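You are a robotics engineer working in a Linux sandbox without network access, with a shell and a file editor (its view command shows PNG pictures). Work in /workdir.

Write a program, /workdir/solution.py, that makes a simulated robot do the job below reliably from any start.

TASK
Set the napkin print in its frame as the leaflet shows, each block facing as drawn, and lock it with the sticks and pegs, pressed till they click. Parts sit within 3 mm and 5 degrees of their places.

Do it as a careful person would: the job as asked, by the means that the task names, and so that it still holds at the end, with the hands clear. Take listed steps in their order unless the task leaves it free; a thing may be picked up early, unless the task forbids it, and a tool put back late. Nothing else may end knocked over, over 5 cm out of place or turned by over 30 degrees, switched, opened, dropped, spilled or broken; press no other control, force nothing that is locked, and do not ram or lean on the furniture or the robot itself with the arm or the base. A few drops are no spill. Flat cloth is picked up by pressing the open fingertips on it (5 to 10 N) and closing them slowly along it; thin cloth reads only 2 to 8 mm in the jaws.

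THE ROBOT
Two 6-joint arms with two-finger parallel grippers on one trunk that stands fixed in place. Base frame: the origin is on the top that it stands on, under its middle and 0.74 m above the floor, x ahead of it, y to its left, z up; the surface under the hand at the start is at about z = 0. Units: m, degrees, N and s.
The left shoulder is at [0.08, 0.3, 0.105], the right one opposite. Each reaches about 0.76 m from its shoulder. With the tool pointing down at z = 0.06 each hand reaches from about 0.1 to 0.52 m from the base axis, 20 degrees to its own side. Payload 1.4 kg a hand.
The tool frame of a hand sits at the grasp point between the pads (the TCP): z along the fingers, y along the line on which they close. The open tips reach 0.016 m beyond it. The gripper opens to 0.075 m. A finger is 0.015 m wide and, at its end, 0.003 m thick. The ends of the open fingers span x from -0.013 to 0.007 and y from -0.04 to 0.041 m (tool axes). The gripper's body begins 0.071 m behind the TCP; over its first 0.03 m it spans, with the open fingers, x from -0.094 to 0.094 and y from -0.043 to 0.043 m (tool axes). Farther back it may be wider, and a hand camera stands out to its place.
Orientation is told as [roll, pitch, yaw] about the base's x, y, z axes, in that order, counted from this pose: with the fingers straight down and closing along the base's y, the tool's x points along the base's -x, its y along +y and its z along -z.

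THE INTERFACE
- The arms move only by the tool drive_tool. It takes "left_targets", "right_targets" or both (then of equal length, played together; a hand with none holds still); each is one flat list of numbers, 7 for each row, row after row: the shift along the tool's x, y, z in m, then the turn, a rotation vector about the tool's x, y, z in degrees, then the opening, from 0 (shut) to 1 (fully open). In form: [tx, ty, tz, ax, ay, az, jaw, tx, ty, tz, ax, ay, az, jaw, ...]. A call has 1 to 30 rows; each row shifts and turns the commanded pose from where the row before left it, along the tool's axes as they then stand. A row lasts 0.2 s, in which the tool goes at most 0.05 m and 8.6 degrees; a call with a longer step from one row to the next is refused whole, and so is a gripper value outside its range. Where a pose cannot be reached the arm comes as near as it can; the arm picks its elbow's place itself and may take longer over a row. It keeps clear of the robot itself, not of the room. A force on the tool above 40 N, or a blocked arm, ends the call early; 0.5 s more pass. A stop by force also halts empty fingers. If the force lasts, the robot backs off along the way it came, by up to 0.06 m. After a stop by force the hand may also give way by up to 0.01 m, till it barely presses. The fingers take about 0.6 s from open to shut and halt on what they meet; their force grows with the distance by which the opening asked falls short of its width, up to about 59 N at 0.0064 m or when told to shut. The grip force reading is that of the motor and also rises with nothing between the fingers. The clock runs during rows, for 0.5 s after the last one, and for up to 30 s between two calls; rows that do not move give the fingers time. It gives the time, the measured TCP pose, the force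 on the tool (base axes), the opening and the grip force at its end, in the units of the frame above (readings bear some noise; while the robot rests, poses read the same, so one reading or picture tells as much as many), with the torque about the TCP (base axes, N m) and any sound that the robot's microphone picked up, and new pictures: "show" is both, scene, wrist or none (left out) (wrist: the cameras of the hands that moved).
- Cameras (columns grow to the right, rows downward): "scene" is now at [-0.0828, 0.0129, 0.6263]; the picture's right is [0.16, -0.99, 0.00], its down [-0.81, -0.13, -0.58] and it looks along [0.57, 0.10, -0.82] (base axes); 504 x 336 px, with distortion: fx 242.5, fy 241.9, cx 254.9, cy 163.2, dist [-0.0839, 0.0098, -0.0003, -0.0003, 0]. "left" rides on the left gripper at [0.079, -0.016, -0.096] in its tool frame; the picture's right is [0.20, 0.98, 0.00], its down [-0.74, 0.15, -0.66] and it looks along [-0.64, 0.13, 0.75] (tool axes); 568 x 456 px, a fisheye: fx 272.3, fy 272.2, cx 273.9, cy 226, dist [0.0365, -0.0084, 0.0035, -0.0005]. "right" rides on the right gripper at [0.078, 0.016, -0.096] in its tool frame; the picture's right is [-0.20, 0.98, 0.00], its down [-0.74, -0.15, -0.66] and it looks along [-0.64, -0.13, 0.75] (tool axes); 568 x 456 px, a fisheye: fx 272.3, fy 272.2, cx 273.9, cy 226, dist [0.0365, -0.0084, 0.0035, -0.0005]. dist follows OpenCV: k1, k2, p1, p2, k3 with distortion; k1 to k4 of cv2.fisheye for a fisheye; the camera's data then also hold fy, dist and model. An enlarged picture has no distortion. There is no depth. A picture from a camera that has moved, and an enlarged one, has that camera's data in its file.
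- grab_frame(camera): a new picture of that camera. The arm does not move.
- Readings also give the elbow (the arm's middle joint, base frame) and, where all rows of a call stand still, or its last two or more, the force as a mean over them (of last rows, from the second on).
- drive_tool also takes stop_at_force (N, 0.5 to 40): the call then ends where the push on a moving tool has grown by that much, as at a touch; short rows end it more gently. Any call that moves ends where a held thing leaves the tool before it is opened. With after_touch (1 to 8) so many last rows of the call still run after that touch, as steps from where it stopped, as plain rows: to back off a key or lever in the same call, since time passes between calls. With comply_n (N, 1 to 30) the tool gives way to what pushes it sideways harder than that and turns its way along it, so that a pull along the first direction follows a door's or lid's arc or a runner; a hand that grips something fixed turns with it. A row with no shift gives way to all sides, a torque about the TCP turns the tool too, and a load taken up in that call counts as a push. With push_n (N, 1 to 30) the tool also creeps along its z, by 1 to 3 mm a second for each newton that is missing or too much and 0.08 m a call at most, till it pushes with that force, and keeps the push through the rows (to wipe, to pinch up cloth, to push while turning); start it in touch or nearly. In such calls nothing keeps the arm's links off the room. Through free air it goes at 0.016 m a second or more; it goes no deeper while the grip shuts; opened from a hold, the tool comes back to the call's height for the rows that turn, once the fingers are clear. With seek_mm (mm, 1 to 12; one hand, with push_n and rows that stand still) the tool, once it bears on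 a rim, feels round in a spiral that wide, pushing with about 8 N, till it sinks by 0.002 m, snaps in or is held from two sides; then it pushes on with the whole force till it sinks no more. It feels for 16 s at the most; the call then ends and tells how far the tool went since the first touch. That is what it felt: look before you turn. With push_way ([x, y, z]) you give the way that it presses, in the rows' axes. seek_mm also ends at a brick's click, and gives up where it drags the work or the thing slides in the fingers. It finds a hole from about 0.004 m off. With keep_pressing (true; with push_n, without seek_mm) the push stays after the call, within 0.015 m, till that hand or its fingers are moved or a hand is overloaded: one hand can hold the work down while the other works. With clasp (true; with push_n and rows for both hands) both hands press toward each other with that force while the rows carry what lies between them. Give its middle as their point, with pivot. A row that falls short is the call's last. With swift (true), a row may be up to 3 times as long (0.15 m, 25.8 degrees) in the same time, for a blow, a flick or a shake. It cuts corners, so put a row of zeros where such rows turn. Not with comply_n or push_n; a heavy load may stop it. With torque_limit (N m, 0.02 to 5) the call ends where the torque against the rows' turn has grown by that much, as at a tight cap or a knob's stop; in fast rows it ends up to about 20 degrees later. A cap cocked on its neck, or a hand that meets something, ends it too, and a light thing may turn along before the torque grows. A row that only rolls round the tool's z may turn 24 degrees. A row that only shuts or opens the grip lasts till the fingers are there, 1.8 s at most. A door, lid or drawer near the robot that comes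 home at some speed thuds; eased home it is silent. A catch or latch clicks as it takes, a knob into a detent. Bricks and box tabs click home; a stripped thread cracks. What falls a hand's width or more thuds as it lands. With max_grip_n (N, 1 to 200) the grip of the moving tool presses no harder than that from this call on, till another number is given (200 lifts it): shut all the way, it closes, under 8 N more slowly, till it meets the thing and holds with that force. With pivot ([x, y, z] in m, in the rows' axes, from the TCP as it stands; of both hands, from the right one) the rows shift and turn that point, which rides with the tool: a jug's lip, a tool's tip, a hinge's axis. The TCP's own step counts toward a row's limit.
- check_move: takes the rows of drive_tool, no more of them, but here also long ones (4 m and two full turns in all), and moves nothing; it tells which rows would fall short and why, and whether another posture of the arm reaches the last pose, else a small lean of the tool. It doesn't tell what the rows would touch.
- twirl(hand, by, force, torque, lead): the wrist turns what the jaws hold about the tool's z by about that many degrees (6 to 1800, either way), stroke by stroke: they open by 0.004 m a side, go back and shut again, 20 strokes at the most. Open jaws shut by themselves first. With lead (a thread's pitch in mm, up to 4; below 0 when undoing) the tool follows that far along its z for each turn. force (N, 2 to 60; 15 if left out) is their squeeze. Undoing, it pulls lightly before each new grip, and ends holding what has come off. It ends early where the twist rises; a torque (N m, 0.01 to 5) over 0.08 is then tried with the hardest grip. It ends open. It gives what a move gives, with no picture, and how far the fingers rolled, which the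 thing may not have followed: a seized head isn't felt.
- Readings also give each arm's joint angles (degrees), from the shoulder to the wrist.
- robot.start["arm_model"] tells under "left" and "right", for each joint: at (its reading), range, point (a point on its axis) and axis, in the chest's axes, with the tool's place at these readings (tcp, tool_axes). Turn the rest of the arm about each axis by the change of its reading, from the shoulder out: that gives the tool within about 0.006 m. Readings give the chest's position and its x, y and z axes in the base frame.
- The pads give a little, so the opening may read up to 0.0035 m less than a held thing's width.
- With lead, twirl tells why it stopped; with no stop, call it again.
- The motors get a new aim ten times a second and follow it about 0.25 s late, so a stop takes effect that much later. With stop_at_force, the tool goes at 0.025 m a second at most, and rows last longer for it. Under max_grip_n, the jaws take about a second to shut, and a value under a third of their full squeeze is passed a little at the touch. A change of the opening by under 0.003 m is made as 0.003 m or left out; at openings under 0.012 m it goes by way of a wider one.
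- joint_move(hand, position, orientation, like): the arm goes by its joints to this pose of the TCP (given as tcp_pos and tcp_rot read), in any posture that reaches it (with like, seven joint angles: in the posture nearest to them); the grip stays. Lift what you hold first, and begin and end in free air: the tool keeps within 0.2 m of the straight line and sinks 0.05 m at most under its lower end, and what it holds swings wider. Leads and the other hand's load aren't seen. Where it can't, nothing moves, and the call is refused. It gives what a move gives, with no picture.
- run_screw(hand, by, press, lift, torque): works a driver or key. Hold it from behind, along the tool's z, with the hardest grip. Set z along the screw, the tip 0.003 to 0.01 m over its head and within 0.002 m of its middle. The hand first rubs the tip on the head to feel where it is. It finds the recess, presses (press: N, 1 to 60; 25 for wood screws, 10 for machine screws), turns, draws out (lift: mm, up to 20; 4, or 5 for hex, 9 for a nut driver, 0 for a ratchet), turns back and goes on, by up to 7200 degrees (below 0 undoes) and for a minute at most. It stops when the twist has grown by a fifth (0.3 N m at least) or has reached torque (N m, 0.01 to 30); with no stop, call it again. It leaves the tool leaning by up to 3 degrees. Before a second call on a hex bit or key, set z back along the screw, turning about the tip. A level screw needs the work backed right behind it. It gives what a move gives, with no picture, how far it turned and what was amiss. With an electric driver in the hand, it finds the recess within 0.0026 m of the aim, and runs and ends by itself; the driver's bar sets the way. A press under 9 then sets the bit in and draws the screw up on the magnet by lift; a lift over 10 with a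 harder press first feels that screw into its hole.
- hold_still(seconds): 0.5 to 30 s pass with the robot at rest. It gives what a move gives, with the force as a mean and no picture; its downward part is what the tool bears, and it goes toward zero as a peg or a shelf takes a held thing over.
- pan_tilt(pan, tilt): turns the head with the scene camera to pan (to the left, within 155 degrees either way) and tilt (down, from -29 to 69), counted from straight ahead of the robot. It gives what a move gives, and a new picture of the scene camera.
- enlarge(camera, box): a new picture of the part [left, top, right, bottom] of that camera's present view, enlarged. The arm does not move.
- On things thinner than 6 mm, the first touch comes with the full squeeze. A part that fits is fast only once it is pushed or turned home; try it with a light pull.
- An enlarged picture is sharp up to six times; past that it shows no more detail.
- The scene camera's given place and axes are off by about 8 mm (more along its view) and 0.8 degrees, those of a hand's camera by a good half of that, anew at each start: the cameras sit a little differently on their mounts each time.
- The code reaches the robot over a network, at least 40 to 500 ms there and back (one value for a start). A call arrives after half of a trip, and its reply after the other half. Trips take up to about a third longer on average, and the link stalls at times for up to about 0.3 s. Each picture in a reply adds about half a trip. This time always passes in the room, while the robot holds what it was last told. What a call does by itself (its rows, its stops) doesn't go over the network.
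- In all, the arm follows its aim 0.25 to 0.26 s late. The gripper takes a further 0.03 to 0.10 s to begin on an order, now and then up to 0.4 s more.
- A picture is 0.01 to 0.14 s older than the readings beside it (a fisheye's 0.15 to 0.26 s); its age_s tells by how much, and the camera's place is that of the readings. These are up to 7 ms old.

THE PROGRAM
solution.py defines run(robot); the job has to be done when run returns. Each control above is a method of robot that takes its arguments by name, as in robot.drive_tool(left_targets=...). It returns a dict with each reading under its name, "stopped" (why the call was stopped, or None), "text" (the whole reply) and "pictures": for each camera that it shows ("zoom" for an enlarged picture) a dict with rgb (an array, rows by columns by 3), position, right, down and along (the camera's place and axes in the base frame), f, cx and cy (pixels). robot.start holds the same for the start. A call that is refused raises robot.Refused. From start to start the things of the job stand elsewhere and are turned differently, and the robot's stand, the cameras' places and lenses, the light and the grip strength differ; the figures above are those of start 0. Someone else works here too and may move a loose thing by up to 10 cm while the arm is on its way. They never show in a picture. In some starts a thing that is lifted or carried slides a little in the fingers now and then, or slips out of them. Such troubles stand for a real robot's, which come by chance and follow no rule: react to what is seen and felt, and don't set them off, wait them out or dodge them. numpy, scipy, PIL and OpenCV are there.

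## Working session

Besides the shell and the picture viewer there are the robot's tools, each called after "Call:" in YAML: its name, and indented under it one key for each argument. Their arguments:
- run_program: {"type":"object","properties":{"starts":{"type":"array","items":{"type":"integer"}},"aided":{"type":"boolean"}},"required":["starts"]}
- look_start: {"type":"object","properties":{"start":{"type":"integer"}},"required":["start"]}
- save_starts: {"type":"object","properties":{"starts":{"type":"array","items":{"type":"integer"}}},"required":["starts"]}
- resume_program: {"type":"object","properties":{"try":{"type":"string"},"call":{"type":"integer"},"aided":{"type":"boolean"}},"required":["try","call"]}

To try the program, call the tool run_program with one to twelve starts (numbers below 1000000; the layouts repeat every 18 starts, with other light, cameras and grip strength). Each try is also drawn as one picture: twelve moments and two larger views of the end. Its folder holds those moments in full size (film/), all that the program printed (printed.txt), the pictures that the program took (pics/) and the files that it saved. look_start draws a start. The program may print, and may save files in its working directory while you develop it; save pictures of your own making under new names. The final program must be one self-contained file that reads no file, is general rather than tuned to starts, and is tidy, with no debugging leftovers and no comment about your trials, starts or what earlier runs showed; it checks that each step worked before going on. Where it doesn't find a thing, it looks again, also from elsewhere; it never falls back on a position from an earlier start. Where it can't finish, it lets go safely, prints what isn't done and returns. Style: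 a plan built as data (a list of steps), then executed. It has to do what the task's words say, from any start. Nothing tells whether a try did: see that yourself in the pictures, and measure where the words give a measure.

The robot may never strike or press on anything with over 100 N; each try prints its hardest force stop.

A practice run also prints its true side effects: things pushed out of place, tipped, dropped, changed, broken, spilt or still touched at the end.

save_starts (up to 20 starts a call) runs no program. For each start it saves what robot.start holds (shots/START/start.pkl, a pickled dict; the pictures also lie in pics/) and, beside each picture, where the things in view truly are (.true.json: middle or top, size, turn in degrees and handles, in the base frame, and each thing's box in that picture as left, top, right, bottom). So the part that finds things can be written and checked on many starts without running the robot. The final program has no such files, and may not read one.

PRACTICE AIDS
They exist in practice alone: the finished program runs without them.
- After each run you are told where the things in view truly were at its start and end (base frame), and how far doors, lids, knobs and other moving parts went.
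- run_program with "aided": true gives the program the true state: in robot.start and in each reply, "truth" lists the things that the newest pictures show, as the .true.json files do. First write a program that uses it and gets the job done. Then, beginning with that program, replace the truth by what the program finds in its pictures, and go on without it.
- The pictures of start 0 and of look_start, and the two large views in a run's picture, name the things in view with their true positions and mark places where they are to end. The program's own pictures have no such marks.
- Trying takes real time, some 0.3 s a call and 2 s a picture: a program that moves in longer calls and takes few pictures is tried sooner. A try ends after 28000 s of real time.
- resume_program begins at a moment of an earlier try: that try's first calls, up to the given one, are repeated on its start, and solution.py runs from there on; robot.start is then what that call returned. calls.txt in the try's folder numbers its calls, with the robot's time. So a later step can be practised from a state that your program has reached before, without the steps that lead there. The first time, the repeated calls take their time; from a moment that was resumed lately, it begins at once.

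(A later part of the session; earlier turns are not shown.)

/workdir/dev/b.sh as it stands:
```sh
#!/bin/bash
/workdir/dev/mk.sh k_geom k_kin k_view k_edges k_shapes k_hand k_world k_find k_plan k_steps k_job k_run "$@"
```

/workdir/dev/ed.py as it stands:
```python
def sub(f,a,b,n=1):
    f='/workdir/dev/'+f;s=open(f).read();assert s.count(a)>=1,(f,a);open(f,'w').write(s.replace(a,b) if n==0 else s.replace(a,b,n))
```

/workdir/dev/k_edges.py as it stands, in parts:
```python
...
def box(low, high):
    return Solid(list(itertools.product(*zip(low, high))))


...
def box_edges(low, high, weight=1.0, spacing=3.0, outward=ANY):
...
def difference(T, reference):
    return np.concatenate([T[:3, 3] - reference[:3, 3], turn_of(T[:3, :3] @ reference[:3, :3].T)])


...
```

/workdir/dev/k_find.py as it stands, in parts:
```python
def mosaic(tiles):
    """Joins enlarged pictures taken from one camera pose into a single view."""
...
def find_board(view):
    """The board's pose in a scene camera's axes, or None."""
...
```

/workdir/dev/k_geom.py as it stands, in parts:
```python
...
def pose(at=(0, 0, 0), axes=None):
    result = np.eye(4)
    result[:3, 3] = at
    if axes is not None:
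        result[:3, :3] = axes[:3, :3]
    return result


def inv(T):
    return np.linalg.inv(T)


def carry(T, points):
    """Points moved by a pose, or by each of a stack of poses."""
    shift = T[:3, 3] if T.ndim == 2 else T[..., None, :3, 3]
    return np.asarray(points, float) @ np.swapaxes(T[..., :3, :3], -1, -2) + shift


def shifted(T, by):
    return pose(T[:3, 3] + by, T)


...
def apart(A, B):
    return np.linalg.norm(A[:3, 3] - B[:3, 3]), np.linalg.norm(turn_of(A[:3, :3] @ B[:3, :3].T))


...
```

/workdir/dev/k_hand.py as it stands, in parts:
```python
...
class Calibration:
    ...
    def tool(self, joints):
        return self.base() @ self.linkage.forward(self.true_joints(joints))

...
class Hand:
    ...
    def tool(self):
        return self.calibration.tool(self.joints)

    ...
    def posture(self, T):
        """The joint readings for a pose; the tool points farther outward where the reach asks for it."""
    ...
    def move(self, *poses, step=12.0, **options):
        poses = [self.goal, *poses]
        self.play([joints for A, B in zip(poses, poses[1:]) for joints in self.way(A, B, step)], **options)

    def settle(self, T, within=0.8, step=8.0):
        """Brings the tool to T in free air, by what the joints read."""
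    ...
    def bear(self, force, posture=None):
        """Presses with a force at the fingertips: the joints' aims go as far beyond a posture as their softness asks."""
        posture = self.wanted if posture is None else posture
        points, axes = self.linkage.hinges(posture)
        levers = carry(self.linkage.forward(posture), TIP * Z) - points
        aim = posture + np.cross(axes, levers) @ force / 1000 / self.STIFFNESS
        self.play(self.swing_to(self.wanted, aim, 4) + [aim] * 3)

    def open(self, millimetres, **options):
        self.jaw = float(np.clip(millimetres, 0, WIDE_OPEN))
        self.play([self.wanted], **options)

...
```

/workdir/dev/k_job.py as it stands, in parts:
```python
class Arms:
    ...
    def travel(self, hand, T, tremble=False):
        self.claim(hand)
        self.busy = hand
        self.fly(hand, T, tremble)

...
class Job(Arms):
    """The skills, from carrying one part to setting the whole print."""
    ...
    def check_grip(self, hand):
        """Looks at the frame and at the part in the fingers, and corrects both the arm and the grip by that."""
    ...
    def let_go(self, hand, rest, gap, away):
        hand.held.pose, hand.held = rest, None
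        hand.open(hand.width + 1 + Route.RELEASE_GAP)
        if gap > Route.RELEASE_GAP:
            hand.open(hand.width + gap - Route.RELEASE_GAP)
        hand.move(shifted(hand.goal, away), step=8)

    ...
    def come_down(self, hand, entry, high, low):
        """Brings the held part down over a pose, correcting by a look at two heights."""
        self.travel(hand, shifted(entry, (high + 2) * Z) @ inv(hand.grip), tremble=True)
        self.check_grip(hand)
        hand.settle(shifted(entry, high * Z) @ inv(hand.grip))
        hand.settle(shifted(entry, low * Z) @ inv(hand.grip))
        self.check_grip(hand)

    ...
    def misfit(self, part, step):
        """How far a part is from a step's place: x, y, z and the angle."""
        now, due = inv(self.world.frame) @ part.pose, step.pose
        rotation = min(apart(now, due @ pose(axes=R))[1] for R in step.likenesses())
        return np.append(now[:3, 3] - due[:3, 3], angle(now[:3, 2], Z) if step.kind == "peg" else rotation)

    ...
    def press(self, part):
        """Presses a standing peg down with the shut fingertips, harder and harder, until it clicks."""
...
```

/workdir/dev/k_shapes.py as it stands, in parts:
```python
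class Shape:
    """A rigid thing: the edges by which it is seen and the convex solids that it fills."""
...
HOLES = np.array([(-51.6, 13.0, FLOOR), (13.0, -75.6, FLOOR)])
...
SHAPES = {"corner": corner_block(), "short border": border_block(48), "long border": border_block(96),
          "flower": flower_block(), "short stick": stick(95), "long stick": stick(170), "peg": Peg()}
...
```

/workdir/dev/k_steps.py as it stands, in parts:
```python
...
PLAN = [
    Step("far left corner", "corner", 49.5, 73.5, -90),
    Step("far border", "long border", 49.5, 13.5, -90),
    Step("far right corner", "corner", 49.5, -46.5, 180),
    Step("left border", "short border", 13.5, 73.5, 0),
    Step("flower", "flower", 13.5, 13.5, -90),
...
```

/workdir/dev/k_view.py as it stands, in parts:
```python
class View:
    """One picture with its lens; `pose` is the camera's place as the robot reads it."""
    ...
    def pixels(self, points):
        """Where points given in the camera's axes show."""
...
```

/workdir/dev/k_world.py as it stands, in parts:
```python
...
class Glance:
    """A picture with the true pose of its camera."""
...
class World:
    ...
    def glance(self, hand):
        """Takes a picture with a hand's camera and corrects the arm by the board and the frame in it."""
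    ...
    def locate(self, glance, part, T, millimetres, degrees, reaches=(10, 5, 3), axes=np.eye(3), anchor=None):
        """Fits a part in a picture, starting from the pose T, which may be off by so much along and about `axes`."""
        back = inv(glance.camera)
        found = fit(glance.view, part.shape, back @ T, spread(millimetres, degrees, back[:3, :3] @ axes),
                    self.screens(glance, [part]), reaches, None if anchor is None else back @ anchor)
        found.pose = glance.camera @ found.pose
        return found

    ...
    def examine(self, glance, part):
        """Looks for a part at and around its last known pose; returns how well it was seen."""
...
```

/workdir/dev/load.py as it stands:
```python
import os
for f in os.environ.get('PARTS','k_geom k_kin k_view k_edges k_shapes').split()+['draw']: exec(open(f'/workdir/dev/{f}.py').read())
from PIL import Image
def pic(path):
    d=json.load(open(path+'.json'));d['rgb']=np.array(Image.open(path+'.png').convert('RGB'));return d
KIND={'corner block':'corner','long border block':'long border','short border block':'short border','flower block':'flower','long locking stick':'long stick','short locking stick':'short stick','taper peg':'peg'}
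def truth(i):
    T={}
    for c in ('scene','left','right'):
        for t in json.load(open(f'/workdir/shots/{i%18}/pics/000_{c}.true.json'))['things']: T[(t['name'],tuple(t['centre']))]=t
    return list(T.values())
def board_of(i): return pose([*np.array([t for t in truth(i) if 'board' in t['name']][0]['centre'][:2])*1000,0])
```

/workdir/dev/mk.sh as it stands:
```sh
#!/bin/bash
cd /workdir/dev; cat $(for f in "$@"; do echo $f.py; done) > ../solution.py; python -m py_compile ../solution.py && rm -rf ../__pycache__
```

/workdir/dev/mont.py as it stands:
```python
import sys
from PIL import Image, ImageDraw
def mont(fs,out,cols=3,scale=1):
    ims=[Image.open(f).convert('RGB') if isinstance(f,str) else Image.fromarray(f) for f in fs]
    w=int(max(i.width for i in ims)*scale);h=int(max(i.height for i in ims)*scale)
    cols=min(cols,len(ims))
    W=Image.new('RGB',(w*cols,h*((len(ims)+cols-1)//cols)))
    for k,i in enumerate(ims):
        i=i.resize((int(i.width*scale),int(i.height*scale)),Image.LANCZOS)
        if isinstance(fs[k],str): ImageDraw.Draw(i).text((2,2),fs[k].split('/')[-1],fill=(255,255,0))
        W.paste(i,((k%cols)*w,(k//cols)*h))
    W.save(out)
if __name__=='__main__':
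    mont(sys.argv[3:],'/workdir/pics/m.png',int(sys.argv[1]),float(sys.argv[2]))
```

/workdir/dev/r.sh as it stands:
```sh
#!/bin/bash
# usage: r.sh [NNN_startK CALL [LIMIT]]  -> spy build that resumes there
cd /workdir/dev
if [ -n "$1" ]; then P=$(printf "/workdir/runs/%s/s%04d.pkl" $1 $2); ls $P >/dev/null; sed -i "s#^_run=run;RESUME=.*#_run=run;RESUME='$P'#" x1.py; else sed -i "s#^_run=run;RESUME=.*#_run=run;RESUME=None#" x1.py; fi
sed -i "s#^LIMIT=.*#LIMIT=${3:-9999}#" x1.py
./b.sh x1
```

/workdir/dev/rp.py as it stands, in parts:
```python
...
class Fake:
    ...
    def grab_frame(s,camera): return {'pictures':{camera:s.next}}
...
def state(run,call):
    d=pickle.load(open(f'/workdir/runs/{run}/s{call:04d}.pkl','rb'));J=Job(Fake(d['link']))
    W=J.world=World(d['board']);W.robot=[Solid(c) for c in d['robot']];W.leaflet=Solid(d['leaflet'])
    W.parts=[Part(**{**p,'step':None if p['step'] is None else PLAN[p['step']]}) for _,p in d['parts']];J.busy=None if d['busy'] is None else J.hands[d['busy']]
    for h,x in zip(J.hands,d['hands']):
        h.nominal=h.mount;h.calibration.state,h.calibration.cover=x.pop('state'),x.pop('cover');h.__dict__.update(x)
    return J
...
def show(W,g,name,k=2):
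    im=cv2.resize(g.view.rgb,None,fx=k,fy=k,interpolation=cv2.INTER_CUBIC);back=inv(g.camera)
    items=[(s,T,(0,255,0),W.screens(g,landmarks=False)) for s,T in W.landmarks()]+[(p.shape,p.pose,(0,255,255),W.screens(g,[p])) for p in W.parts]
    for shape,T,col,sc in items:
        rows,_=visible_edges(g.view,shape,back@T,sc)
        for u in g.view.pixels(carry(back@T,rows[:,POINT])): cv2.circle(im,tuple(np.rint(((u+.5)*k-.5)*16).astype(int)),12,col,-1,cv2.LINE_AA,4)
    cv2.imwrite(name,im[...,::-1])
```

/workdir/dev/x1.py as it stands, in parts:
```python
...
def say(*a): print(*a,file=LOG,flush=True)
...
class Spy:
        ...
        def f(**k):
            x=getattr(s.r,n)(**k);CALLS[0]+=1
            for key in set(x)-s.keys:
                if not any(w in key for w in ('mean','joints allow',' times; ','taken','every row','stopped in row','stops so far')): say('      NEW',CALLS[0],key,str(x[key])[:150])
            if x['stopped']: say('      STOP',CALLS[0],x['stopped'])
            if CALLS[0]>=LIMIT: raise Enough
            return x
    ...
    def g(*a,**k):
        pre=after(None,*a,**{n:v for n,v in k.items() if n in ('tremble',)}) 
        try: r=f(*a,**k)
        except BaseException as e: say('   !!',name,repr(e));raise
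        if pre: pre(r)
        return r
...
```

View /workdir/pics/m.png

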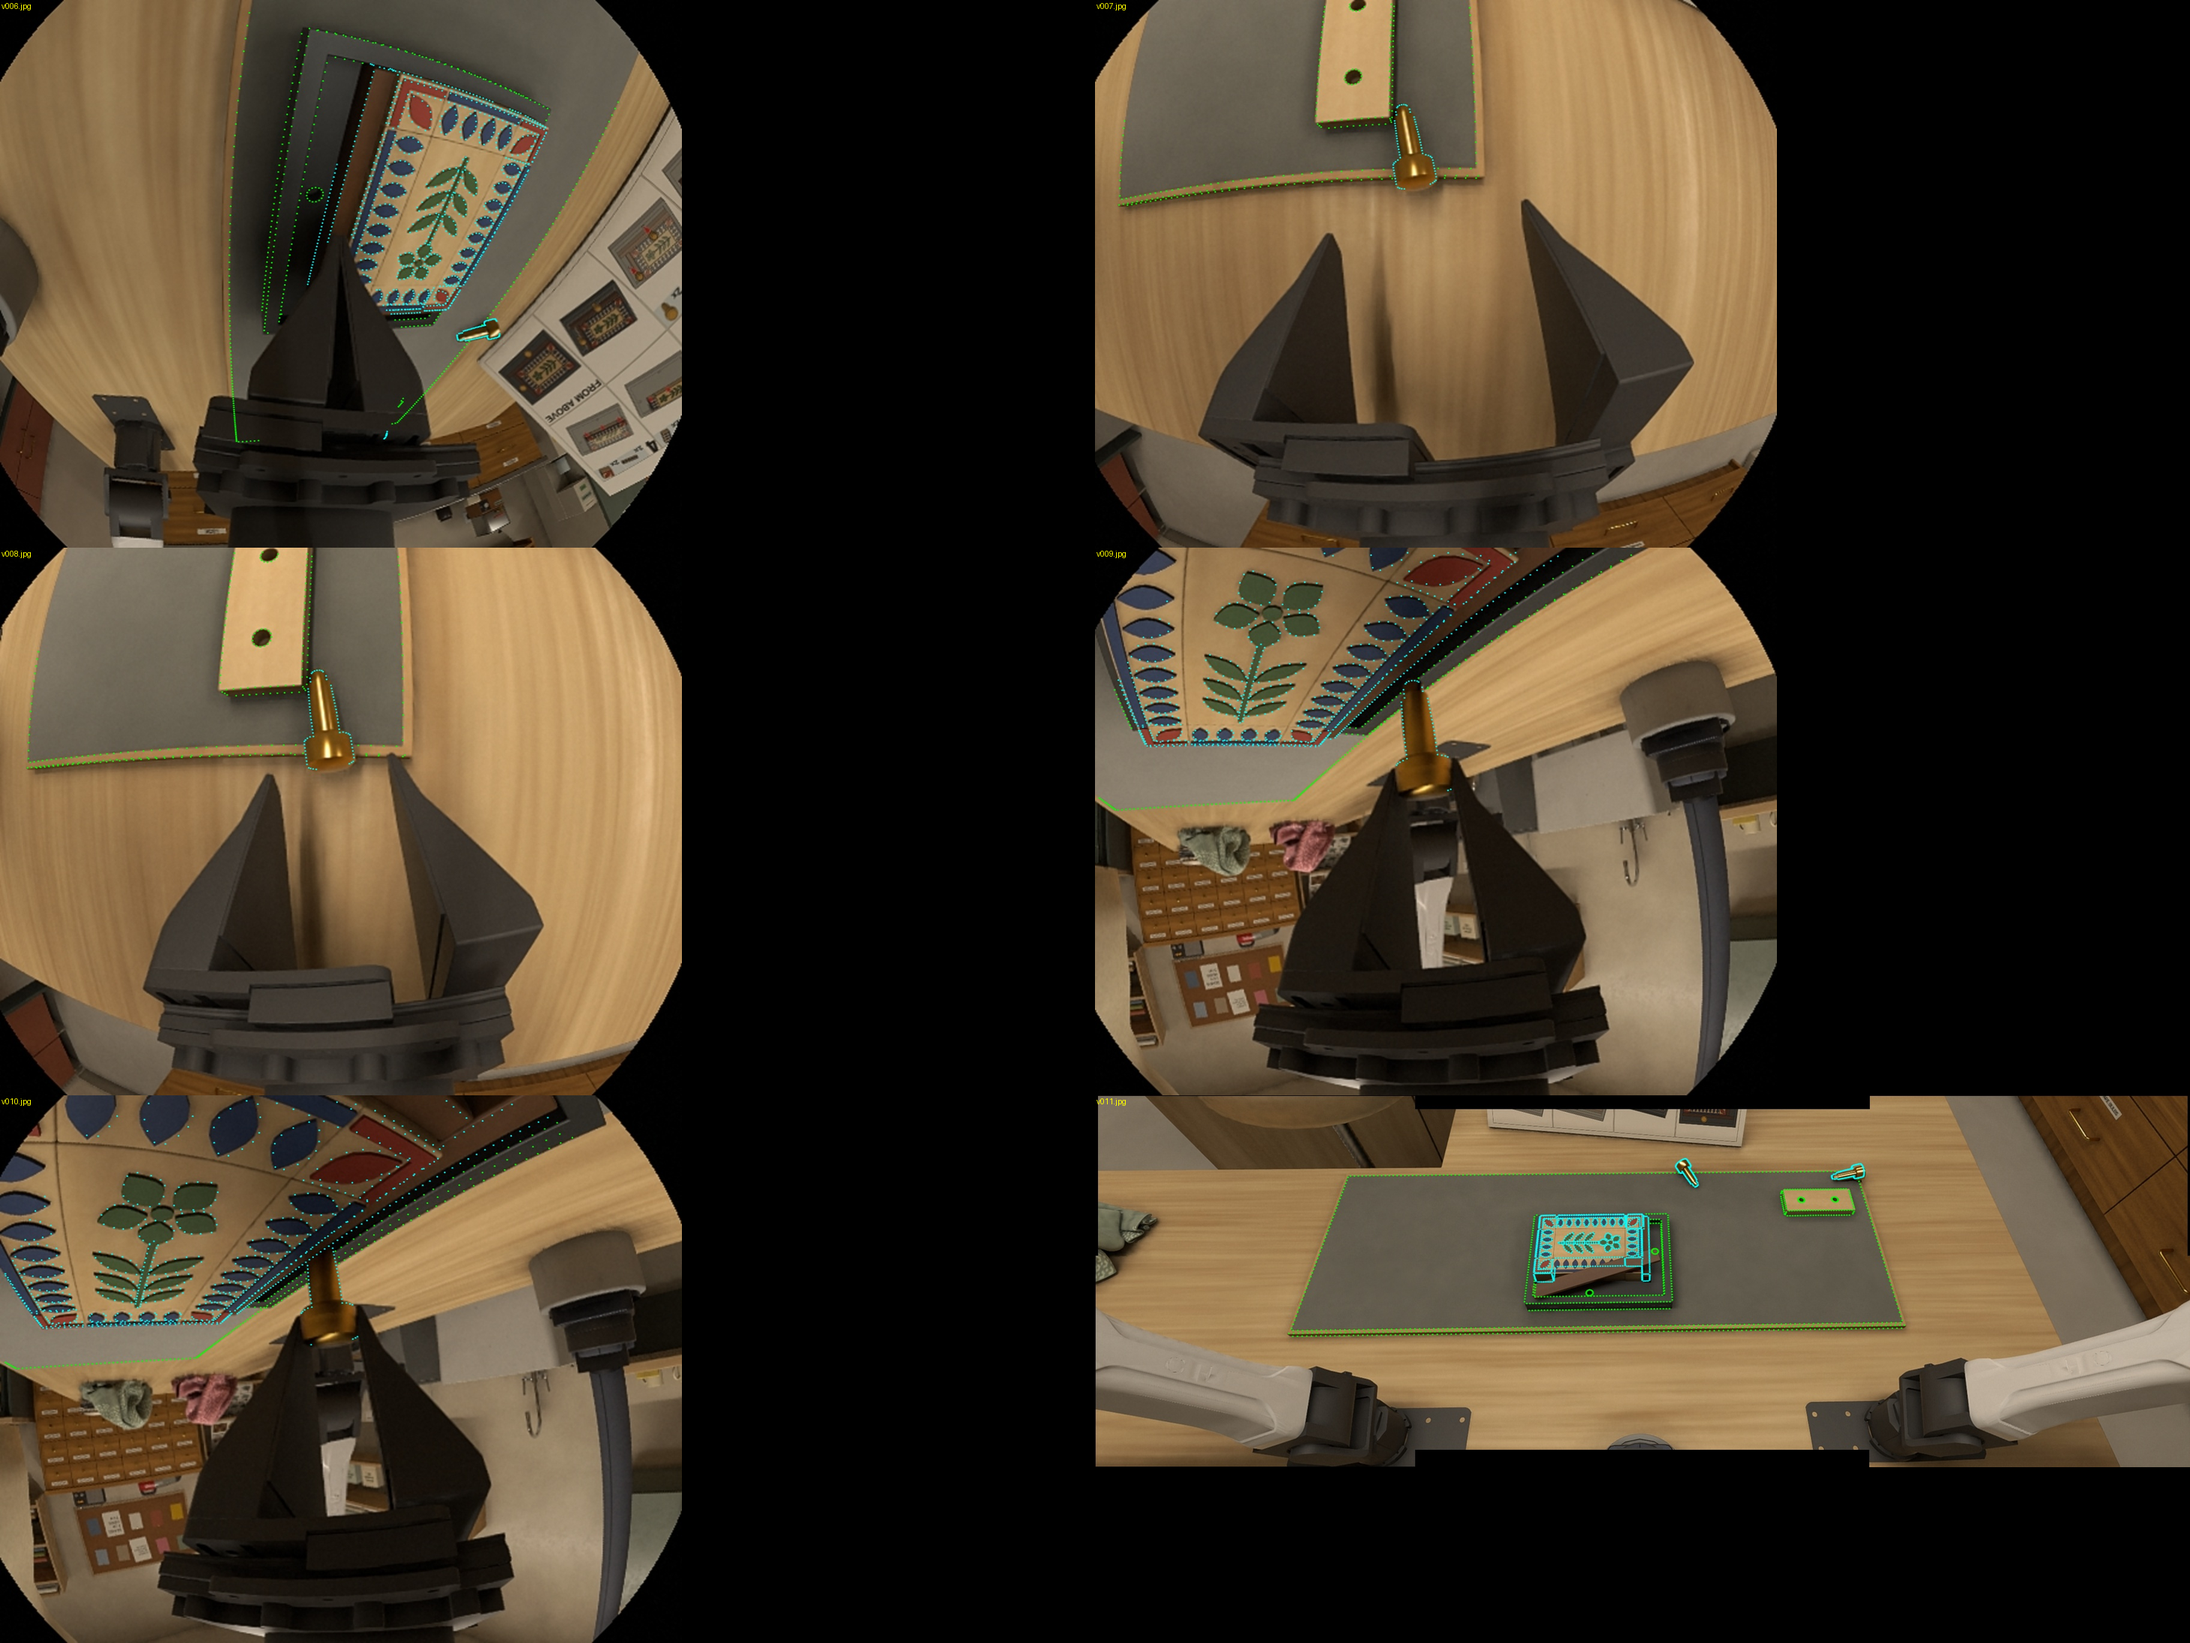

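```bash
cd /workdir/dev; cat > x3.py <<'E'

TRUTH=[None]
def tr(J,label):
    h=J.busy;r=J.robot.grab_frame(camera='scene');W=J.world
    things=r['truth']['things'] if isinstance(r['truth'],dict) else r['truth']
    fr=[t for t in things if 'frame' in t['name']];
    if fr: TRUTH[0]=np.array(fr[0]['centre'])*1000*[1,1,0]
    pegs=[t for t in things if 'peg' in t['name']]
    if not pegs: say(label,'no peg');return None
    p=min(pegs,key=lambda t:abs(t['centre'][0]*1000-TRUTH[0][0])+abs(t['centre'][1]*1000-TRUTH[0][1]))
    c=np.array(p['centre'])*1000-TRUTH[0]-[*HOLES[0,:2],35.4]
    e=inv(W.frame)@(h.tool@h.grip)
    say(label,'true',c,'est',e[:3,3]-PLAN[11].pose[:3,3],'tilt',np.degrees(e[:2,2]),'F',h.force,{k:v for k,v in p.items() if k not in('name','centre','box')})
    return c
def lower_peg(J,step,hand,release):
    W=J.world
    J.come_down(hand,release,32,12)
    whole=View(J.robot.pan_tilt(pan=0,tilt=58)['pictures']['scene']);u=whole.pixels(carry(inv(whole.pose),release[:3,3]))
    J.robot.enlarge(camera='scene',box=[int(v) for v in (*(u-[42,28]),*(u+[42,28]))])
    aim=release
    for i in range(2):
        c=tr(J,'over')
        now=hand.tool@hand.grip;aim=pose((*(now[:2,3]-c[:2]),release[2,3]),release)
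        hand.settle(shifted(aim,10*Z)@inv(hand.grip))
    tr(J,'over');J.robot.enlarge(camera='scene',box=[int(v) for v in (*(u-[42,28]),*(u+[42,28]))])
    for z in (6,3,0,-3):
        hand.move(shifted(aim,z*Z)@inv(hand.grip),step=2);tr(J,f'z{z}')
    hand.move(shifted(aim,-3*Z)@inv(hand.grip),step=2,tremble=True);tr(J,'tremble')
    J.robot.enlarge(camera='scene',box=[int(v) for v in (*(u-[42,28]),*(u+[42,28]))])
    raise Enough
Job.lower_peg=lower_peg
E
sed -i 's#./b.sh x1$#./b.sh x1 $X#' r.sh; X=x3 ./r.sh 017_start144 373 440
```

```text
(no output)
```

Call:
resume_program:
  try: "017_start144"
  call: 373
  aided: true

```text
start 144: the program ran to its end; ended at 957 s after 67 calls; force stops 0; side effects: none; picture: runs/018_start144/film.png
truly, at the start (base frame, m): corner block middle [0.203, 0.23, 0.021], turned -169.0 degrees; corner block middle [0.235, 0.28, 0.021], turned -90.0 degrees; corner block middle [0.294, 0.399, 0.021], turned -79.0 degrees; corner block middle [0.267, -0.129, 0.021], turned 76.0 degrees; long border block middle [0.43, 0.232, 0.021], turned 97.0 degrees; long border block middle [0.309, 0.296, 0.021], turned 103.0 degrees; short border block middle [0.244, -0.08, 0.021], turned -157.0 degrees; short border block middle [0.326, 0.215, 0.021], turned 23.0 degrees; flower block middle [0.309, -0.34, 0.021], turned -45.0 degrees; long locking stick middle [0.41, 0.05, 0.018], turned -90.0 degrees; short locking stick middle [0.437, -0.186, 0.018], turned -150.0 degrees; taper peg middle [0.42, -0.334, 0.017], turned 149.0 degrees; taper peg middle [0.445, -0.081, 0.017], turned -103.0 degrees; printing parts board middle [0.325, 0.05, 0.011], turned -90.0 degrees; printing frame middle [0.29, 0.05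, 0.019], turned -90.0 degrees; dress form middle [0.61, 0.52, 0.03], turned 80.0 degrees
truly, at the end (base frame, m): corner block middle [0.268, 0.004, 0.03], turned 90.0 degrees; corner block middle [0.34, 0.124, 0.03], turned -90.0 degrees; corner block middle [0.268, 0.124, 0.03], turned 0.0 degrees; corner block middle [0.34, 0.004, 0.03], turned -180.0 degrees; long border block middle [0.268, 0.064, 0.03], turned 90.0 degrees; long border block middle [0.34, 0.064, 0.03], turned -90.0 degrees; short border block middle [0.304, 0.124, 0.03], turned 0.0 degrees; short border block middle [0.304, 0.004, 0.03], turned -180.0 degrees; flower block middle [0.304, 0.064, 0.03], turned -90.0 degrees; long locking stick middle [0.251, 0.05, 0.027], turned -90.0 degrees; short locking stick middle [0.304, -0.013, 0.027], turned -180.0 degrees; taper peg middle [0.43, -0.374, 0.024], turned -98.0 degrees; taper peg middle [0.445, -0.081, 0.017], turned -103.0 degrees
Trying again: something is in the way of the right hand.
Trying again: something is in the way of the left hand.
calls 440 cpu 38
```

```bash
cd /workdir; cut -c1-250 runs/018_start144/log.txt | grep -v moved
```

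```text
FETCH near peg call 373 t 0.0 cpu 1
  pick peg right cost 4.0 at [ 435.3 -328.3   17. ] lean 35 45 tip 16.5 to [-51.6  13.   26.4] final
      glance r 379 0.78 [ 1.3 -2.1  1.8 -0.2 -0.5 -0.3]
    examine peg 0.85 [-1.2  1.  -0.   0.   0.   0.9]  v001
        tremble 380 [ 0.06 -0.57  0.7  -0.11  0.15  0.06] [-2.   1.   1.2] q [-26.  48.  70.  84.  65.  47.]
        tremble 381 [-0.18 -0.17  0.12 -0.21 -0.2  -0.07] [ 0.4 -0.9  0.6] q [-27.  48.  70.  84.  65.  47.]
        tremble 382 [-0.06  0.21  0.04  0.09 -0.12  0.12] [-0.3  0.2 -0.9] q [-27.  48.  70.  84.  65.  47.]
      glance r 383 0.81 [ 0.6 -0.3  0.5 -0.  -0.2  0. ]
    examine peg 0.84 [-0.2 -0.1  0.   0.   0.   0.1]  v002
        tremble 384 [ 0.05  0.04 -0.36  0.09  0.22 -0.13] [ 0.7 -0.6  0.4] q [-25.  47.  76.  79.  64.  48.]
        tremble 387 [ 0.02  0.08  0.63 -0.51  0.14  0.32] [-0.5 -1.  -3.5] q [ 52.  23.  87.  61.  47. -81.]
      glance r 388 0.76 [ 1.9 -0.8 -1.  -0.   0.  -0.2]
    grip 0.87 [ 0.5 -0.3  0.2 -0.1  0.1  0.1] w 19.6 v003
        tremble 389 [ 0.1  -0.09 -0.4   0.38  0.36 -0.05] [0.3 0.  1.8] q [ 52.  23.  88.  60.  47. -81.]
        tremble 390 [-0.07  0.05  0.21 -0.1  -0.28 -0.19] [-0.4 -0.1 -0.8] q [ 52.  23.  88.  60.  47. -81.]
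        tremble 391 [-0.02  0.01 -0.05 -0.05  0.07  0.19] [0.4 0.  0.1] q [ 52.  23.  88.  60.  47. -81.]
        tremble 392 [-0.12 -0.5  -0.25 -0.06 -0.56 -0.47] [0.7 2.  5.2] q [ 52.  23.  91.  56.  47. -81.]
        tremble 393 [ 0.1  -0.34 -0.38 -0.01 -0.69  0.44] [-1.2  2.6  5. ] q [ 52.  23.  91.  56.  47. -81.]
        tremble 394 [ 0.23 -0.11  0.15  0.39 -1.41  0.04] [-5.8  1.   2. ] q [ 52.  23.  91.  56.  47. -81.]
   !! fetch Trouble('something is in the way of the right hand')
SURVEY 407 missing {} placed 10 v004
FETCH long stick call 407 t 879.7 cpu 15
      NEW 409 right hand would fall short row 12, 13, 14, 15, 16, 17, 18, 19, 20 (row 12: the arm would meet the robot's body; short by 0.032 m and 11.0 degrees; no clear posture reaches the l
  barred right [177.4 278.8  24.3] [ 83.  42. 111. -47.  84. -92.]
FETCH long stick call 409 t 879.7 cpu 19
      NEW 411 left hand would fall short row 20 (row 20: the arm would meet the robot's body; short by 0.004 m and 0.0 degrees; no clear posture reaches the last pose from here; it does with 
  barred left [ 183.5 -293.5   24.1] [ 74.  45. 105. -40.  90.  86.]
FETCH long stick call 411 t 879.7 cpu 24
  pick long stick left cost 9.9 at [248.5  50.8  43. ] lean 10 71 tip 58.8 to [ -44.  -240.    10.2] stage
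      glance l 416 0.86 [-0.6  0.3 -0.1  0.2  0.1  0.1]
    examine long stick 0.73 [  2.4  22.3   1.9  -8.4 -11.9  -8. ]  v005
FETCH long stick call 416 t 915.0 cpu 29
      NEW 418 left hand would fall short row 12, 13, 14, 15, 18, 19, 20 (row 12: the arm would meet the robot's body; short by 0.034 m and 11.0 degrees; no clear posture reaches the last pose
  barred left [ 187.3 -291.1   25. ] [ 79.  45. 106. -40.  79. -92.]
FETCH long stick call 418 t 915.0 cpu 33
  pick long stick left cost 10.0 at [250.9  73.1  44.9] lean 22 70 tip 39.1 to [ -44.  -300.    10.2] stage
      glance l 422 0.85 [-0.1 -0.2  0.3 -0.  -0.  -0. ]
    examine long stick 0.8 [-0.  -0.2 -0.5  4.4  2.9  2.4]  v006
        tremble 423 [ 0.11  0.14 -0.13  0.04 -0.1  -0.2 ] [-0.5 -0.8 -0.4] q [ 70.  32.  81.  73. 110. -16.]
        tremble 424 [-0.19 -0.05  0.13 -0.1   0.12  0.1 ] [ 1.2  0.9 -0.1] q [ 70.  32.  81.  73. 110. -16.]
        tremble 425 [ 0.2  -0.16  0.02 -0.05 -0.11 -0.  ] [-1.2 -1.   0.7] q [ 70.  32.  81.  73. 110. -16.]
      glance l 426 0.72 [-0.6 -0.7  0.3 -0.2  0.  -0. ]
    examine long stick 0.82 [ 0.5  0.1 -0.4  1.6  1.2  1. ]  v007
        tremble 427 [ 0.43 -0.9  -0.44  0.64  0.51 -0.14] [-0.8 -1.5  8. ] q [ 68.  35.  82.  71. 110. -17.]
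        tremble 428 [ 0.29 -0.7  -0.61  0.69  0.45  0.27] [-0.3 -1.6  7.3] q [ 68.  35.  82.  71. 110. -17.]
        tremble 429 [ 0.35 -0.51 -0.7   0.75  0.57 -0.08] [-0.1 -1.6  6.8] q [ 68.  35.  82.  71. 110. -17.]
   !! pick Trouble('something is in the way of the left hand')
   !! fetch Trouble('something is in the way of the left hand')
```

```bash
cd /workdir/dev; python - <<'E'
from ed import sub
sub('x3.py',"""    J.come_down(hand,release,32,12)
""","""    J.travel(hand,shifted(release,32*Z)@inv(hand.grip),tremble=True);J.check_grip(hand)
""")
sub('x3.py',"""        hand.settle(shifted(aim,10*Z)@inv(hand.grip))
""","""        hand.settle(shifted(aim,(28,10)[i]*Z)@inv(hand.grip))
""")
sub('x3.py',"""    raise Enough
""","""    for f in (4,8):
        hand.bear(-f*Z,hand.posture(aim@inv(hand.grip)));tr(J,f'bear{f}')
    hand.bear(0*Z,hand.posture(aim@inv(hand.grip)));tr(J,'relax')
    J.let_go(hand,release,4,30*Z);say(J.world.examine(J.world.glance(hand),J.world.parts[[p.pose is release for p in W.parts].index(True)]))
    p=min((p for p in W.parts if p.kind=='peg'),key=lambda p:apart(p.pose,release)[0]);p.step=step;say(J.misfit(p,step));tr(J,'free')
    J.press(p);tr(J,'pressed');say(hand.heard)
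    raise Enough
""")
sub('x3.py',"def lower_peg(","Job.recover=lambda J:(_ for _ in ()).throw(Enough)\ndef lower_peg(")
E
X=x3 ./r.sh 017_start144 373 450; cd ..; cat > /tmp/s2.py <<'E'
exec(open('/workdir/dev/rp.py').read())
R='018_start144';D=f'/workdir/runs/{R}/pics/'
def stk(length,c):
    half=np.array([length/2,5,9]);return Shape([box_edges(-half,half,1,2.5,c)],[box(-half,half)],"brown",np.outer(np.linspace(-0.48,0.48,20),length*X))
J=state(R,373);W=J.world
zs=sorted(glob.glob(D+'*zoom.png'))[:8];view=mosaic([pic(z[:-4]) for z in zs]);s=find_board(view);g=Glance(view,W.board@inv(s))
for c in ((-0.3,0.4,1),(-1,0.6,0.6),(-1,0,1),(-0.8,0.4,0.8),(0,0,0)):
    SHAPES['long stick']=stk(170,c);SHAPES['short stick']=stk(95,c);o=[]
    for p in W.parts:
        if 'stick' in p.kind: f=W.locate(g,p,p.pose,(2,2,.5),(1,1,3),(4,3));o.append((p.kind,round(f.match,2),f.count,difference(f.pose,p.pose)))
    print(c,*o)
show(W,g,'/tmp/a.png',3);im=cv2.imread('/tmp/a.png');u=(view.pixels(carry(inv(g.camera),W.frame[:3,3]))*3).astype(int);cv2.imwrite('/workdir/pics/m.png',im[u[1]-300:u[1]+300,u[0]-450:u[0]+450])
E
python /tmp/s2.py
```

```text
(-0.3, 0.4, 1) ('long stick', 0.38, 146, array([ 3.2, -2.2,  0.1, -0.1,  0.2, -0.1])) ('short stick', 0.85, 73, array([-0.4, -1.7, -0. ,  0.7,  0.1,  0.5]))
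(-1, 0.6, 0.6) ('long stick', 0.41, 202, array([-0.1, -2.2,  0. ,  0. ,  0.9, -1.1])) ('short stick', 0.92, 59, array([-0.3, -1.5, -0. ,  0. ,  0. ,  0.1]))
(-1, 0, 1) ('long stick', 0.42, 194, array([-0.5, -2. , -0. , -0.1,  0.1, -0.1])) ('short stick', 0.95, 59, array([-0.3, -1.4, -0. ,  0. ,  0. ,  0.1]))
(-0.8, 0.4, 0.8) ('long stick', 0.33, 202, array([-0.6, -2.1, -0. ,  0.1,  0.3, -1.8])) ('short stick', 0.91, 65, array([-0.3, -1.6, -0. ,  0.3,  0. ,  0.1]))
(0, 0, 0) ('long stick', 0.61, 158, array([ 0.7, -1. ,  0.1,  0.1,  0. ,  0.1])) ('short stick', 0.98, 41, array([-0.4, -0.7, -0. ,  0. ,  0. , -0.1]))
```

Call:
resume_program:
  try: "017_start144"
  call: 373
  aided: true

```text
start 144: the program ran to its end; ended at 919 s after 61 calls; force stops 0; side effects: none; picture: runs/019_start144/film.png
truly, at the start (base frame, m): corner block middle [0.203, 0.23, 0.021], turned -169.0 degrees; corner block middle [0.235, 0.28, 0.021], turned -90.0 degrees; corner block middle [0.294, 0.399, 0.021], turned -79.0 degrees; corner block middle [0.267, -0.129, 0.021], turned 76.0 degrees; long border block middle [0.43, 0.232, 0.021], turned 97.0 degrees; long border block middle [0.309, 0.296, 0.021], turned 103.0 degrees; short border block middle [0.244, -0.08, 0.021], turned -157.0 degrees; short border block middle [0.326, 0.215, 0.021], turned 23.0 degrees; flower block middle [0.309, -0.34, 0.021], turned -45.0 degrees; long locking stick middle [0.41, 0.05, 0.018], turned -90.0 degrees; short locking stick middle [0.437, -0.186, 0.018], turned -150.0 degrees; taper peg middle [0.42, -0.334, 0.017], turned 149.0 degrees; taper peg middle [0.445, -0.081, 0.017], turned -103.0 degrees; printing parts board middle [0.325, 0.05, 0.011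], turned -90.0 degrees; printing frame middle [0.29, 0.05, 0.019], turned -90.0 degrees; dress form middle [0.61, 0.52, 0.03], turned 80.0 degrees
truly, at the end (base frame, m): corner block middle [0.268, 0.004, 0.03], turned 90.0 degrees; corner block middle [0.34, 0.124, 0.03], turned -90.0 degrees; corner block middle [0.268, 0.124, 0.03], turned 0.0 degrees; corner block middle [0.339, 0.004, 0.03], turned -180.0 degrees; long border block middle [0.268, 0.064, 0.03], turned 90.0 degrees; long border block middle [0.34, 0.064, 0.03], turned -90.0 degrees; short border block middle [0.304, 0.124, 0.03], turned 0.0 degrees; short border block middle [0.304, 0.004, 0.03], turned 180.0 degrees; flower block middle [0.304, 0.064, 0.03], turned -90.0 degrees; long locking stick middle [0.251, 0.051, 0.027], turned -90.0 degrees; short locking stick middle [0.304, -0.013, 0.027], turned 180.0 degrees; taper peg middle [0.238, 0.063, 0.035], turned -34.0 degrees; taper peg middle [0.445, -0.081, 0.017], turned -103.0 degrees; printing frame middle [0.29, 0.05, 0.019], turned -90.0 degrees; printing parts board middle [0.325, 0.05, 0.011], turned -90.0 degrees; printing leaflet middle [0.634, 0.025, 0.133], turned -97.0 degrees
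Trying again: the near peg is not in its place.
calls 434 cpu 10
```

```bash
cd /workdir; cut -c1-220 runs/019_start144/log.txt | grep -v moved | tail -n +9; ls runs/019_start144/pics | grep zoom.png
```

```text
    examine peg 0.85 [-0.2  0.1  0.   0.   0.  -0.1]  v002
        tremble 384 [ 0.03 -0.05 -0.15  0.06  0.11  0.21] [ 0.5 -0.2  0.5] q [-25.  47.  76.  79.  64.  48.]
        tremble 387 [ 0.11  0.1   0.57 -0.34  0.4  -0.01] [-0.6 -1.3 -3.8] q [ 52.  23.  88.  60.  47. -81.]
      glance r 388 0.71 [ 1.6 -0.5 -1.1 -0.1 -0.3 -0. ]
    grip 0.88 [ 1.6 -0.3 -0.2  0.  -1.1 -0. ] w 19.6 v003
over true [ 4.6 -5.  25.6] est [ 2.2 -2.9 25.6] tilt [ 0.4 -0.2] F [ 0.5  1.1 -0.7] {'size': [0.021, 0.021, 0.047], 'yaw': -33.0, 'tilt': 1, 'foot_top_z': [0.037, 0.084]}
        tremble 392 [-0.07 -0.12 -0.28  0.13 -0.04  0.07] [0.7 0.5 2.1] q [ 53.  23.  88.  59.  48. -79.]
        tremble 393 [ 0.06  0.15 -0.22  0.36 -0.06 -0.24] [-0.7  0.   0. ] q [ 53.  23.  88.  59.  48. -80.]
over true [-0.4  0.  27.6] est [-3.1  2.2 28.1] tilt [0.1 0.1] F [-1.5 -1.4 -0.9] {'size': [0.021, 0.021, 0.047], 'yaw': -33.0, 'tilt': 0, 'foot_top_z': [0.04, 0.087]}
        tremble 395 [-0.08  0.1   0.45 -0.4  -0.02  0.2 ] [-0.  -0.8 -2.5] q [ 53.  24.  91.  55.  48. -79.]
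        tremble 396 [ 0.03 -0.07 -0.25  0.03  0.1  -0.07] [0.7 0.9 1.5] q [ 53.  24.  91.  55.  48. -79.]
        tremble 397 [-0.07  0.16  0.05  0.09 -0.06  0.12] [-0.1 -0.7 -1.2] q [ 53.  24.  91.  55.  48. -79.]
over true [-0.4  0.   7.6] est [-3.   1.4  8.9] tilt [0.3 0.2] F [-1.1 -0.3 -0.4] {'size': [0.021, 0.021, 0.047], 'yaw': -34.0, 'tilt': 1, 'foot_top_z': [0.02, 0.067]}
z6 true [-0.4  0.   6.6] est [-3.9  1.9  7.3] tilt [0.1 0.2] F [ 2.3 -0.9  0.8] {'size': [0.021, 0.021, 0.047], 'yaw': -33.0, 'tilt': 1, 'foot_top_z': [0.019, 0.066]}
z3 true [-0.4  0.   5.6] est [-3.9  2.2  5.9] tilt [0.1 0.1] F [2.1 0.9 2.8] {'size': [0.021, 0.021, 0.047], 'yaw': -33.0, 'tilt': 1, 'foot_top_z': [0.017, 0.064]}
z0 true [-0.4  0.   4.6] est [-3.9  2.1  5. ] tilt [0.  0.1] F [1.6 0.6 3.1] {'size': [0.021, 0.021, 0.047], 'yaw': -33.0, 'tilt': 1, 'foot_top_z': [0.016, 0.064]}
z-3 true [-0.4  0.   4.6] est [-3.9  1.9  4.9] tilt [-0.2 -0.1] F [4.1 2.4 6. ] {'size': [0.021, 0.021, 0.047], 'yaw': -33.0, 'tilt': 1, 'foot_top_z': [0.016, 0.064]}
        tremble 408 [-0.11 -0.79 -0.63  1.19 -0.16  0.  ] [-0.3 -0.8  7.8] q [ 53.  24.  94.  52.  48. -79.]
tremble true [-0.4  0.   4.6] est [-3.1  1.5  4.9] tilt [-0.  -0.3] F [0.4 1.  2.8] {'size': [0.021, 0.021, 0.047], 'yaw': -34.0, 'tilt': 1, 'foot_top_z': [0.016, 0.064]}
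      bear [-0. -0. -4.] tip off [-1.9 -0.8  2.8] force [ 0.9 -1.6  8.6] 
bear4 true [-0.4  0.   3.6] est [-4.7  1.5  2.8] tilt [0.1 0. ] F [ 0.9 -1.6  8.6] {'size': [0.021, 0.021, 0.047], 'yaw': -34.0, 'tilt': 1, 'foot_top_z': [0.015, 0.062]}
      bear [-0. -0. -8.] tip off [-1.4 -1.4  1.1] force [ 0.3 -0.2 12. ] 
bear8 true [-0.4  0.   2.6] est [-4.3  0.8  1.1] tilt [0.3 0.4] F [ 0.3 -0.2 12. ] {'size': [0.021, 0.021, 0.047], 'yaw': -34.0, 'tilt': 1, 'foot_top_z': [0.014, 0.061]}
      bear [0. 0. 0.] tip off [-1.3  0.1  3. ] force [ 0.3 -2.1  1.4] 
relax true [-0.4  0.   2.6] est [-4.2  2.4  3. ] tilt [ 0.3 -0.1] F [ 0.3 -2.1  1.4] {'size': [0.021, 0.021, 0.047], 'yaw': -34.0, 'tilt': 1, 'foot_top_z': [0.014, 0.061]}
      glance r 419 0.71 [ 1.5 -0.4 -0.8 -0.  -0.1 -0.1]
    examine peg 0.84 [  -2.3    3.9    1.7   -3.     0.4 -108.3]  v004
0.8367461567989548
[-2.3  4.   1.7  2.6]
free true [0.6 1.  2.6] est [-0.3  4.  24.3] tilt [-0.  -0.4] F [ 0.3  0.2 -0.6] {'size': [0.021, 0.021, 0.047], 'yaw': -34.0, 'tilt': 3, 'foot_top_z': [0.014, 0.062]}
PUSH near peg () call 420
        tremble 423 [ 0.16 -0.01  0.86 -1.4   0.01  0.02] [ 0.2  2.3 -3.7] q [ 60.  26.  76.  75.  91. 105.]
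      glance r 424 0.83 [-0.2  0.4  0.6  0.  -0.1 -0. ]
    examine peg 0.53 [  2.7  -2.8   0.5   0.2  -0.9 -24.7]  v005
    misfit near peg [0.4 1.2 2.2 1.7]
        tremble 425 [ 0.05  0.03 -0.22  0.29  0.01 -0.16] [-0.5 -0.2  0.7] q [ 59.  27.  81.  70.  91. 105.]
      bear [-0. -0. -6.] tip off [0.3 0.  1.9] force [-1.1 -1.5  7.5] 
      NEW 428 heard snap
      bear [ -0.  -0. -12.] tip off [-1.9 -2.5 -1.8] force [-1.1 -1.4 11.7] 
      bear [ -0.  -0. -18.] tip off [-2.7 -3.  -2.6] force [ 0.   0.6 18.4] 
      bear [ -0.  -0. -24.] tip off [-4.2 -5.  -4.7] force [-0.3 -0.3 22.9] 
      bear [ -0.  -0. -30.] tip off [-4.8 -5.7 -9.3] force [-0.8 -0.4 26.6] 
      bear [0. 0. 0.] tip off [-0.1  1.3  0.9] force [ 0.7  0.7 -0.6] 
      glance r 434 0.85 [-0.7  0.6  0.3  0.1  0.  -0. ]
    examine peg 0.8 [ -0.9  -3.2   5.4 -10.2   7.4 101.3]  v006
   !! check_place Trouble('the near peg is not in its place')
   !! press Trouble('the near peg is not in its place')
   !! fetch Trouble('the near peg is not in its place')
437_zoom.png
446_zoom.png
457_zoom.png
```

View /workdir/pics/m.png

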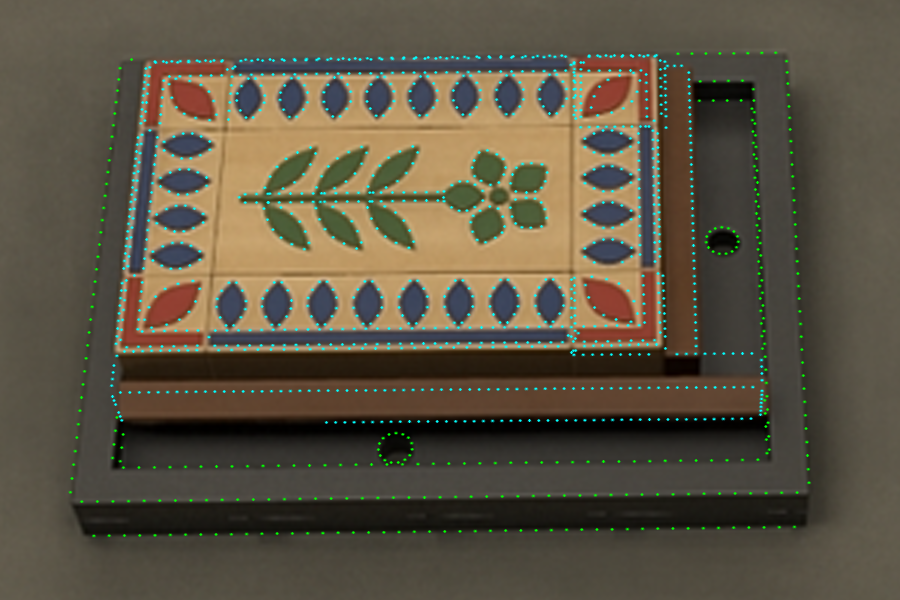

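```bash
cd /workdir; python dev/mont.py 3 1 runs/019_start144/pics/{437,446,457}_zoom.png runs/019_start144/v00[456].jpg; python -c "
from PIL import Image
im=Image.open('/workdir/pics/m.png');print(im.size);im.resize((1800,int(1800*im.size[1]/im.size[0]))).save('/workdir/pics/m.png')"; cat runs/019_start144/pics/437_zoom.json | head -c 600
```

```text
(3408, 1824)
{"position": [-0.0857, 0.0, 0.6219], "right": [0.0002, -1.0, 0.0], "down": [-0.849, -0.0002, -0.5285], "along": [0.5285, 0.0001, -0.849], "f": 1437.2, "cx": 399.4, "cy": 107.4, "age_s": 0.022}
```

View /workdir/pics/m.png

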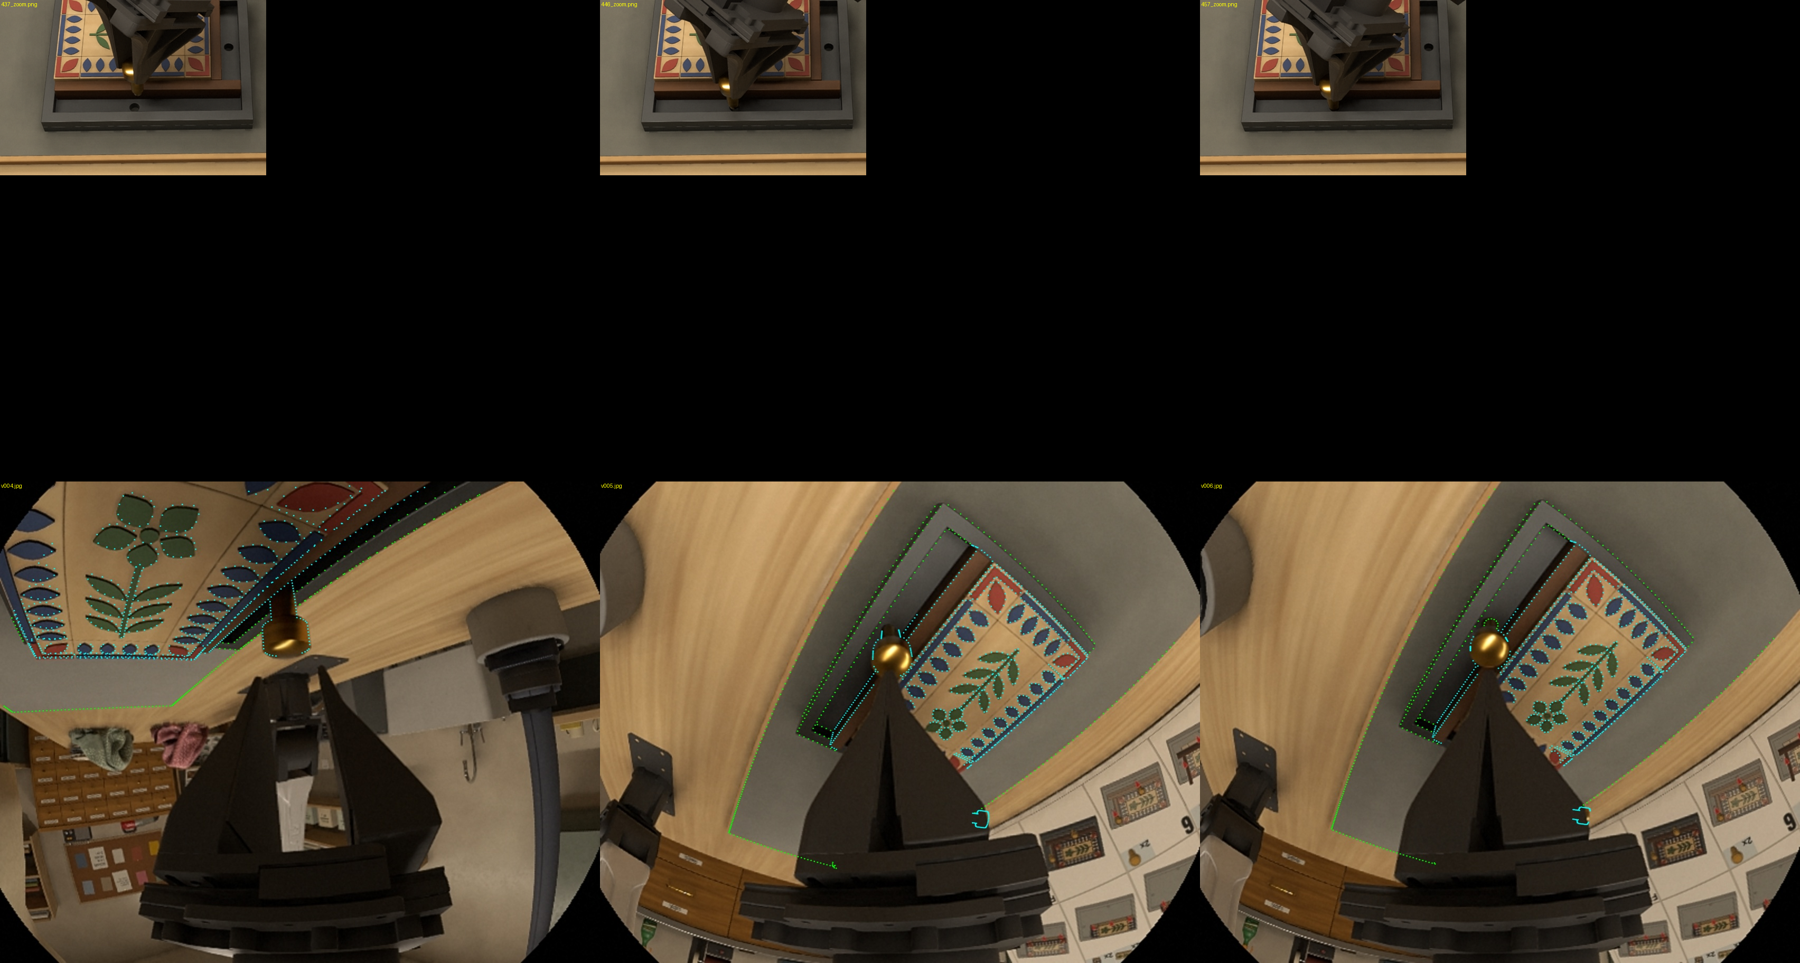

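```bash
cd /workdir; python - <<'E'
import cv2,numpy as np
ims=[cv2.imread(f'runs/019_start144/pics/{n}_zoom.png')[90:240,190:320] for n in (437,446,457)]
im=np.hstack([cv2.resize(i,None,fx=4,fy=4,interpolation=cv2.INTER_CUBIC) for i in ims])
cv2.imwrite('pics/m.png',(255*(im/255)**0.6).astype(np.uint8))
E
```

```text
(no output)
```

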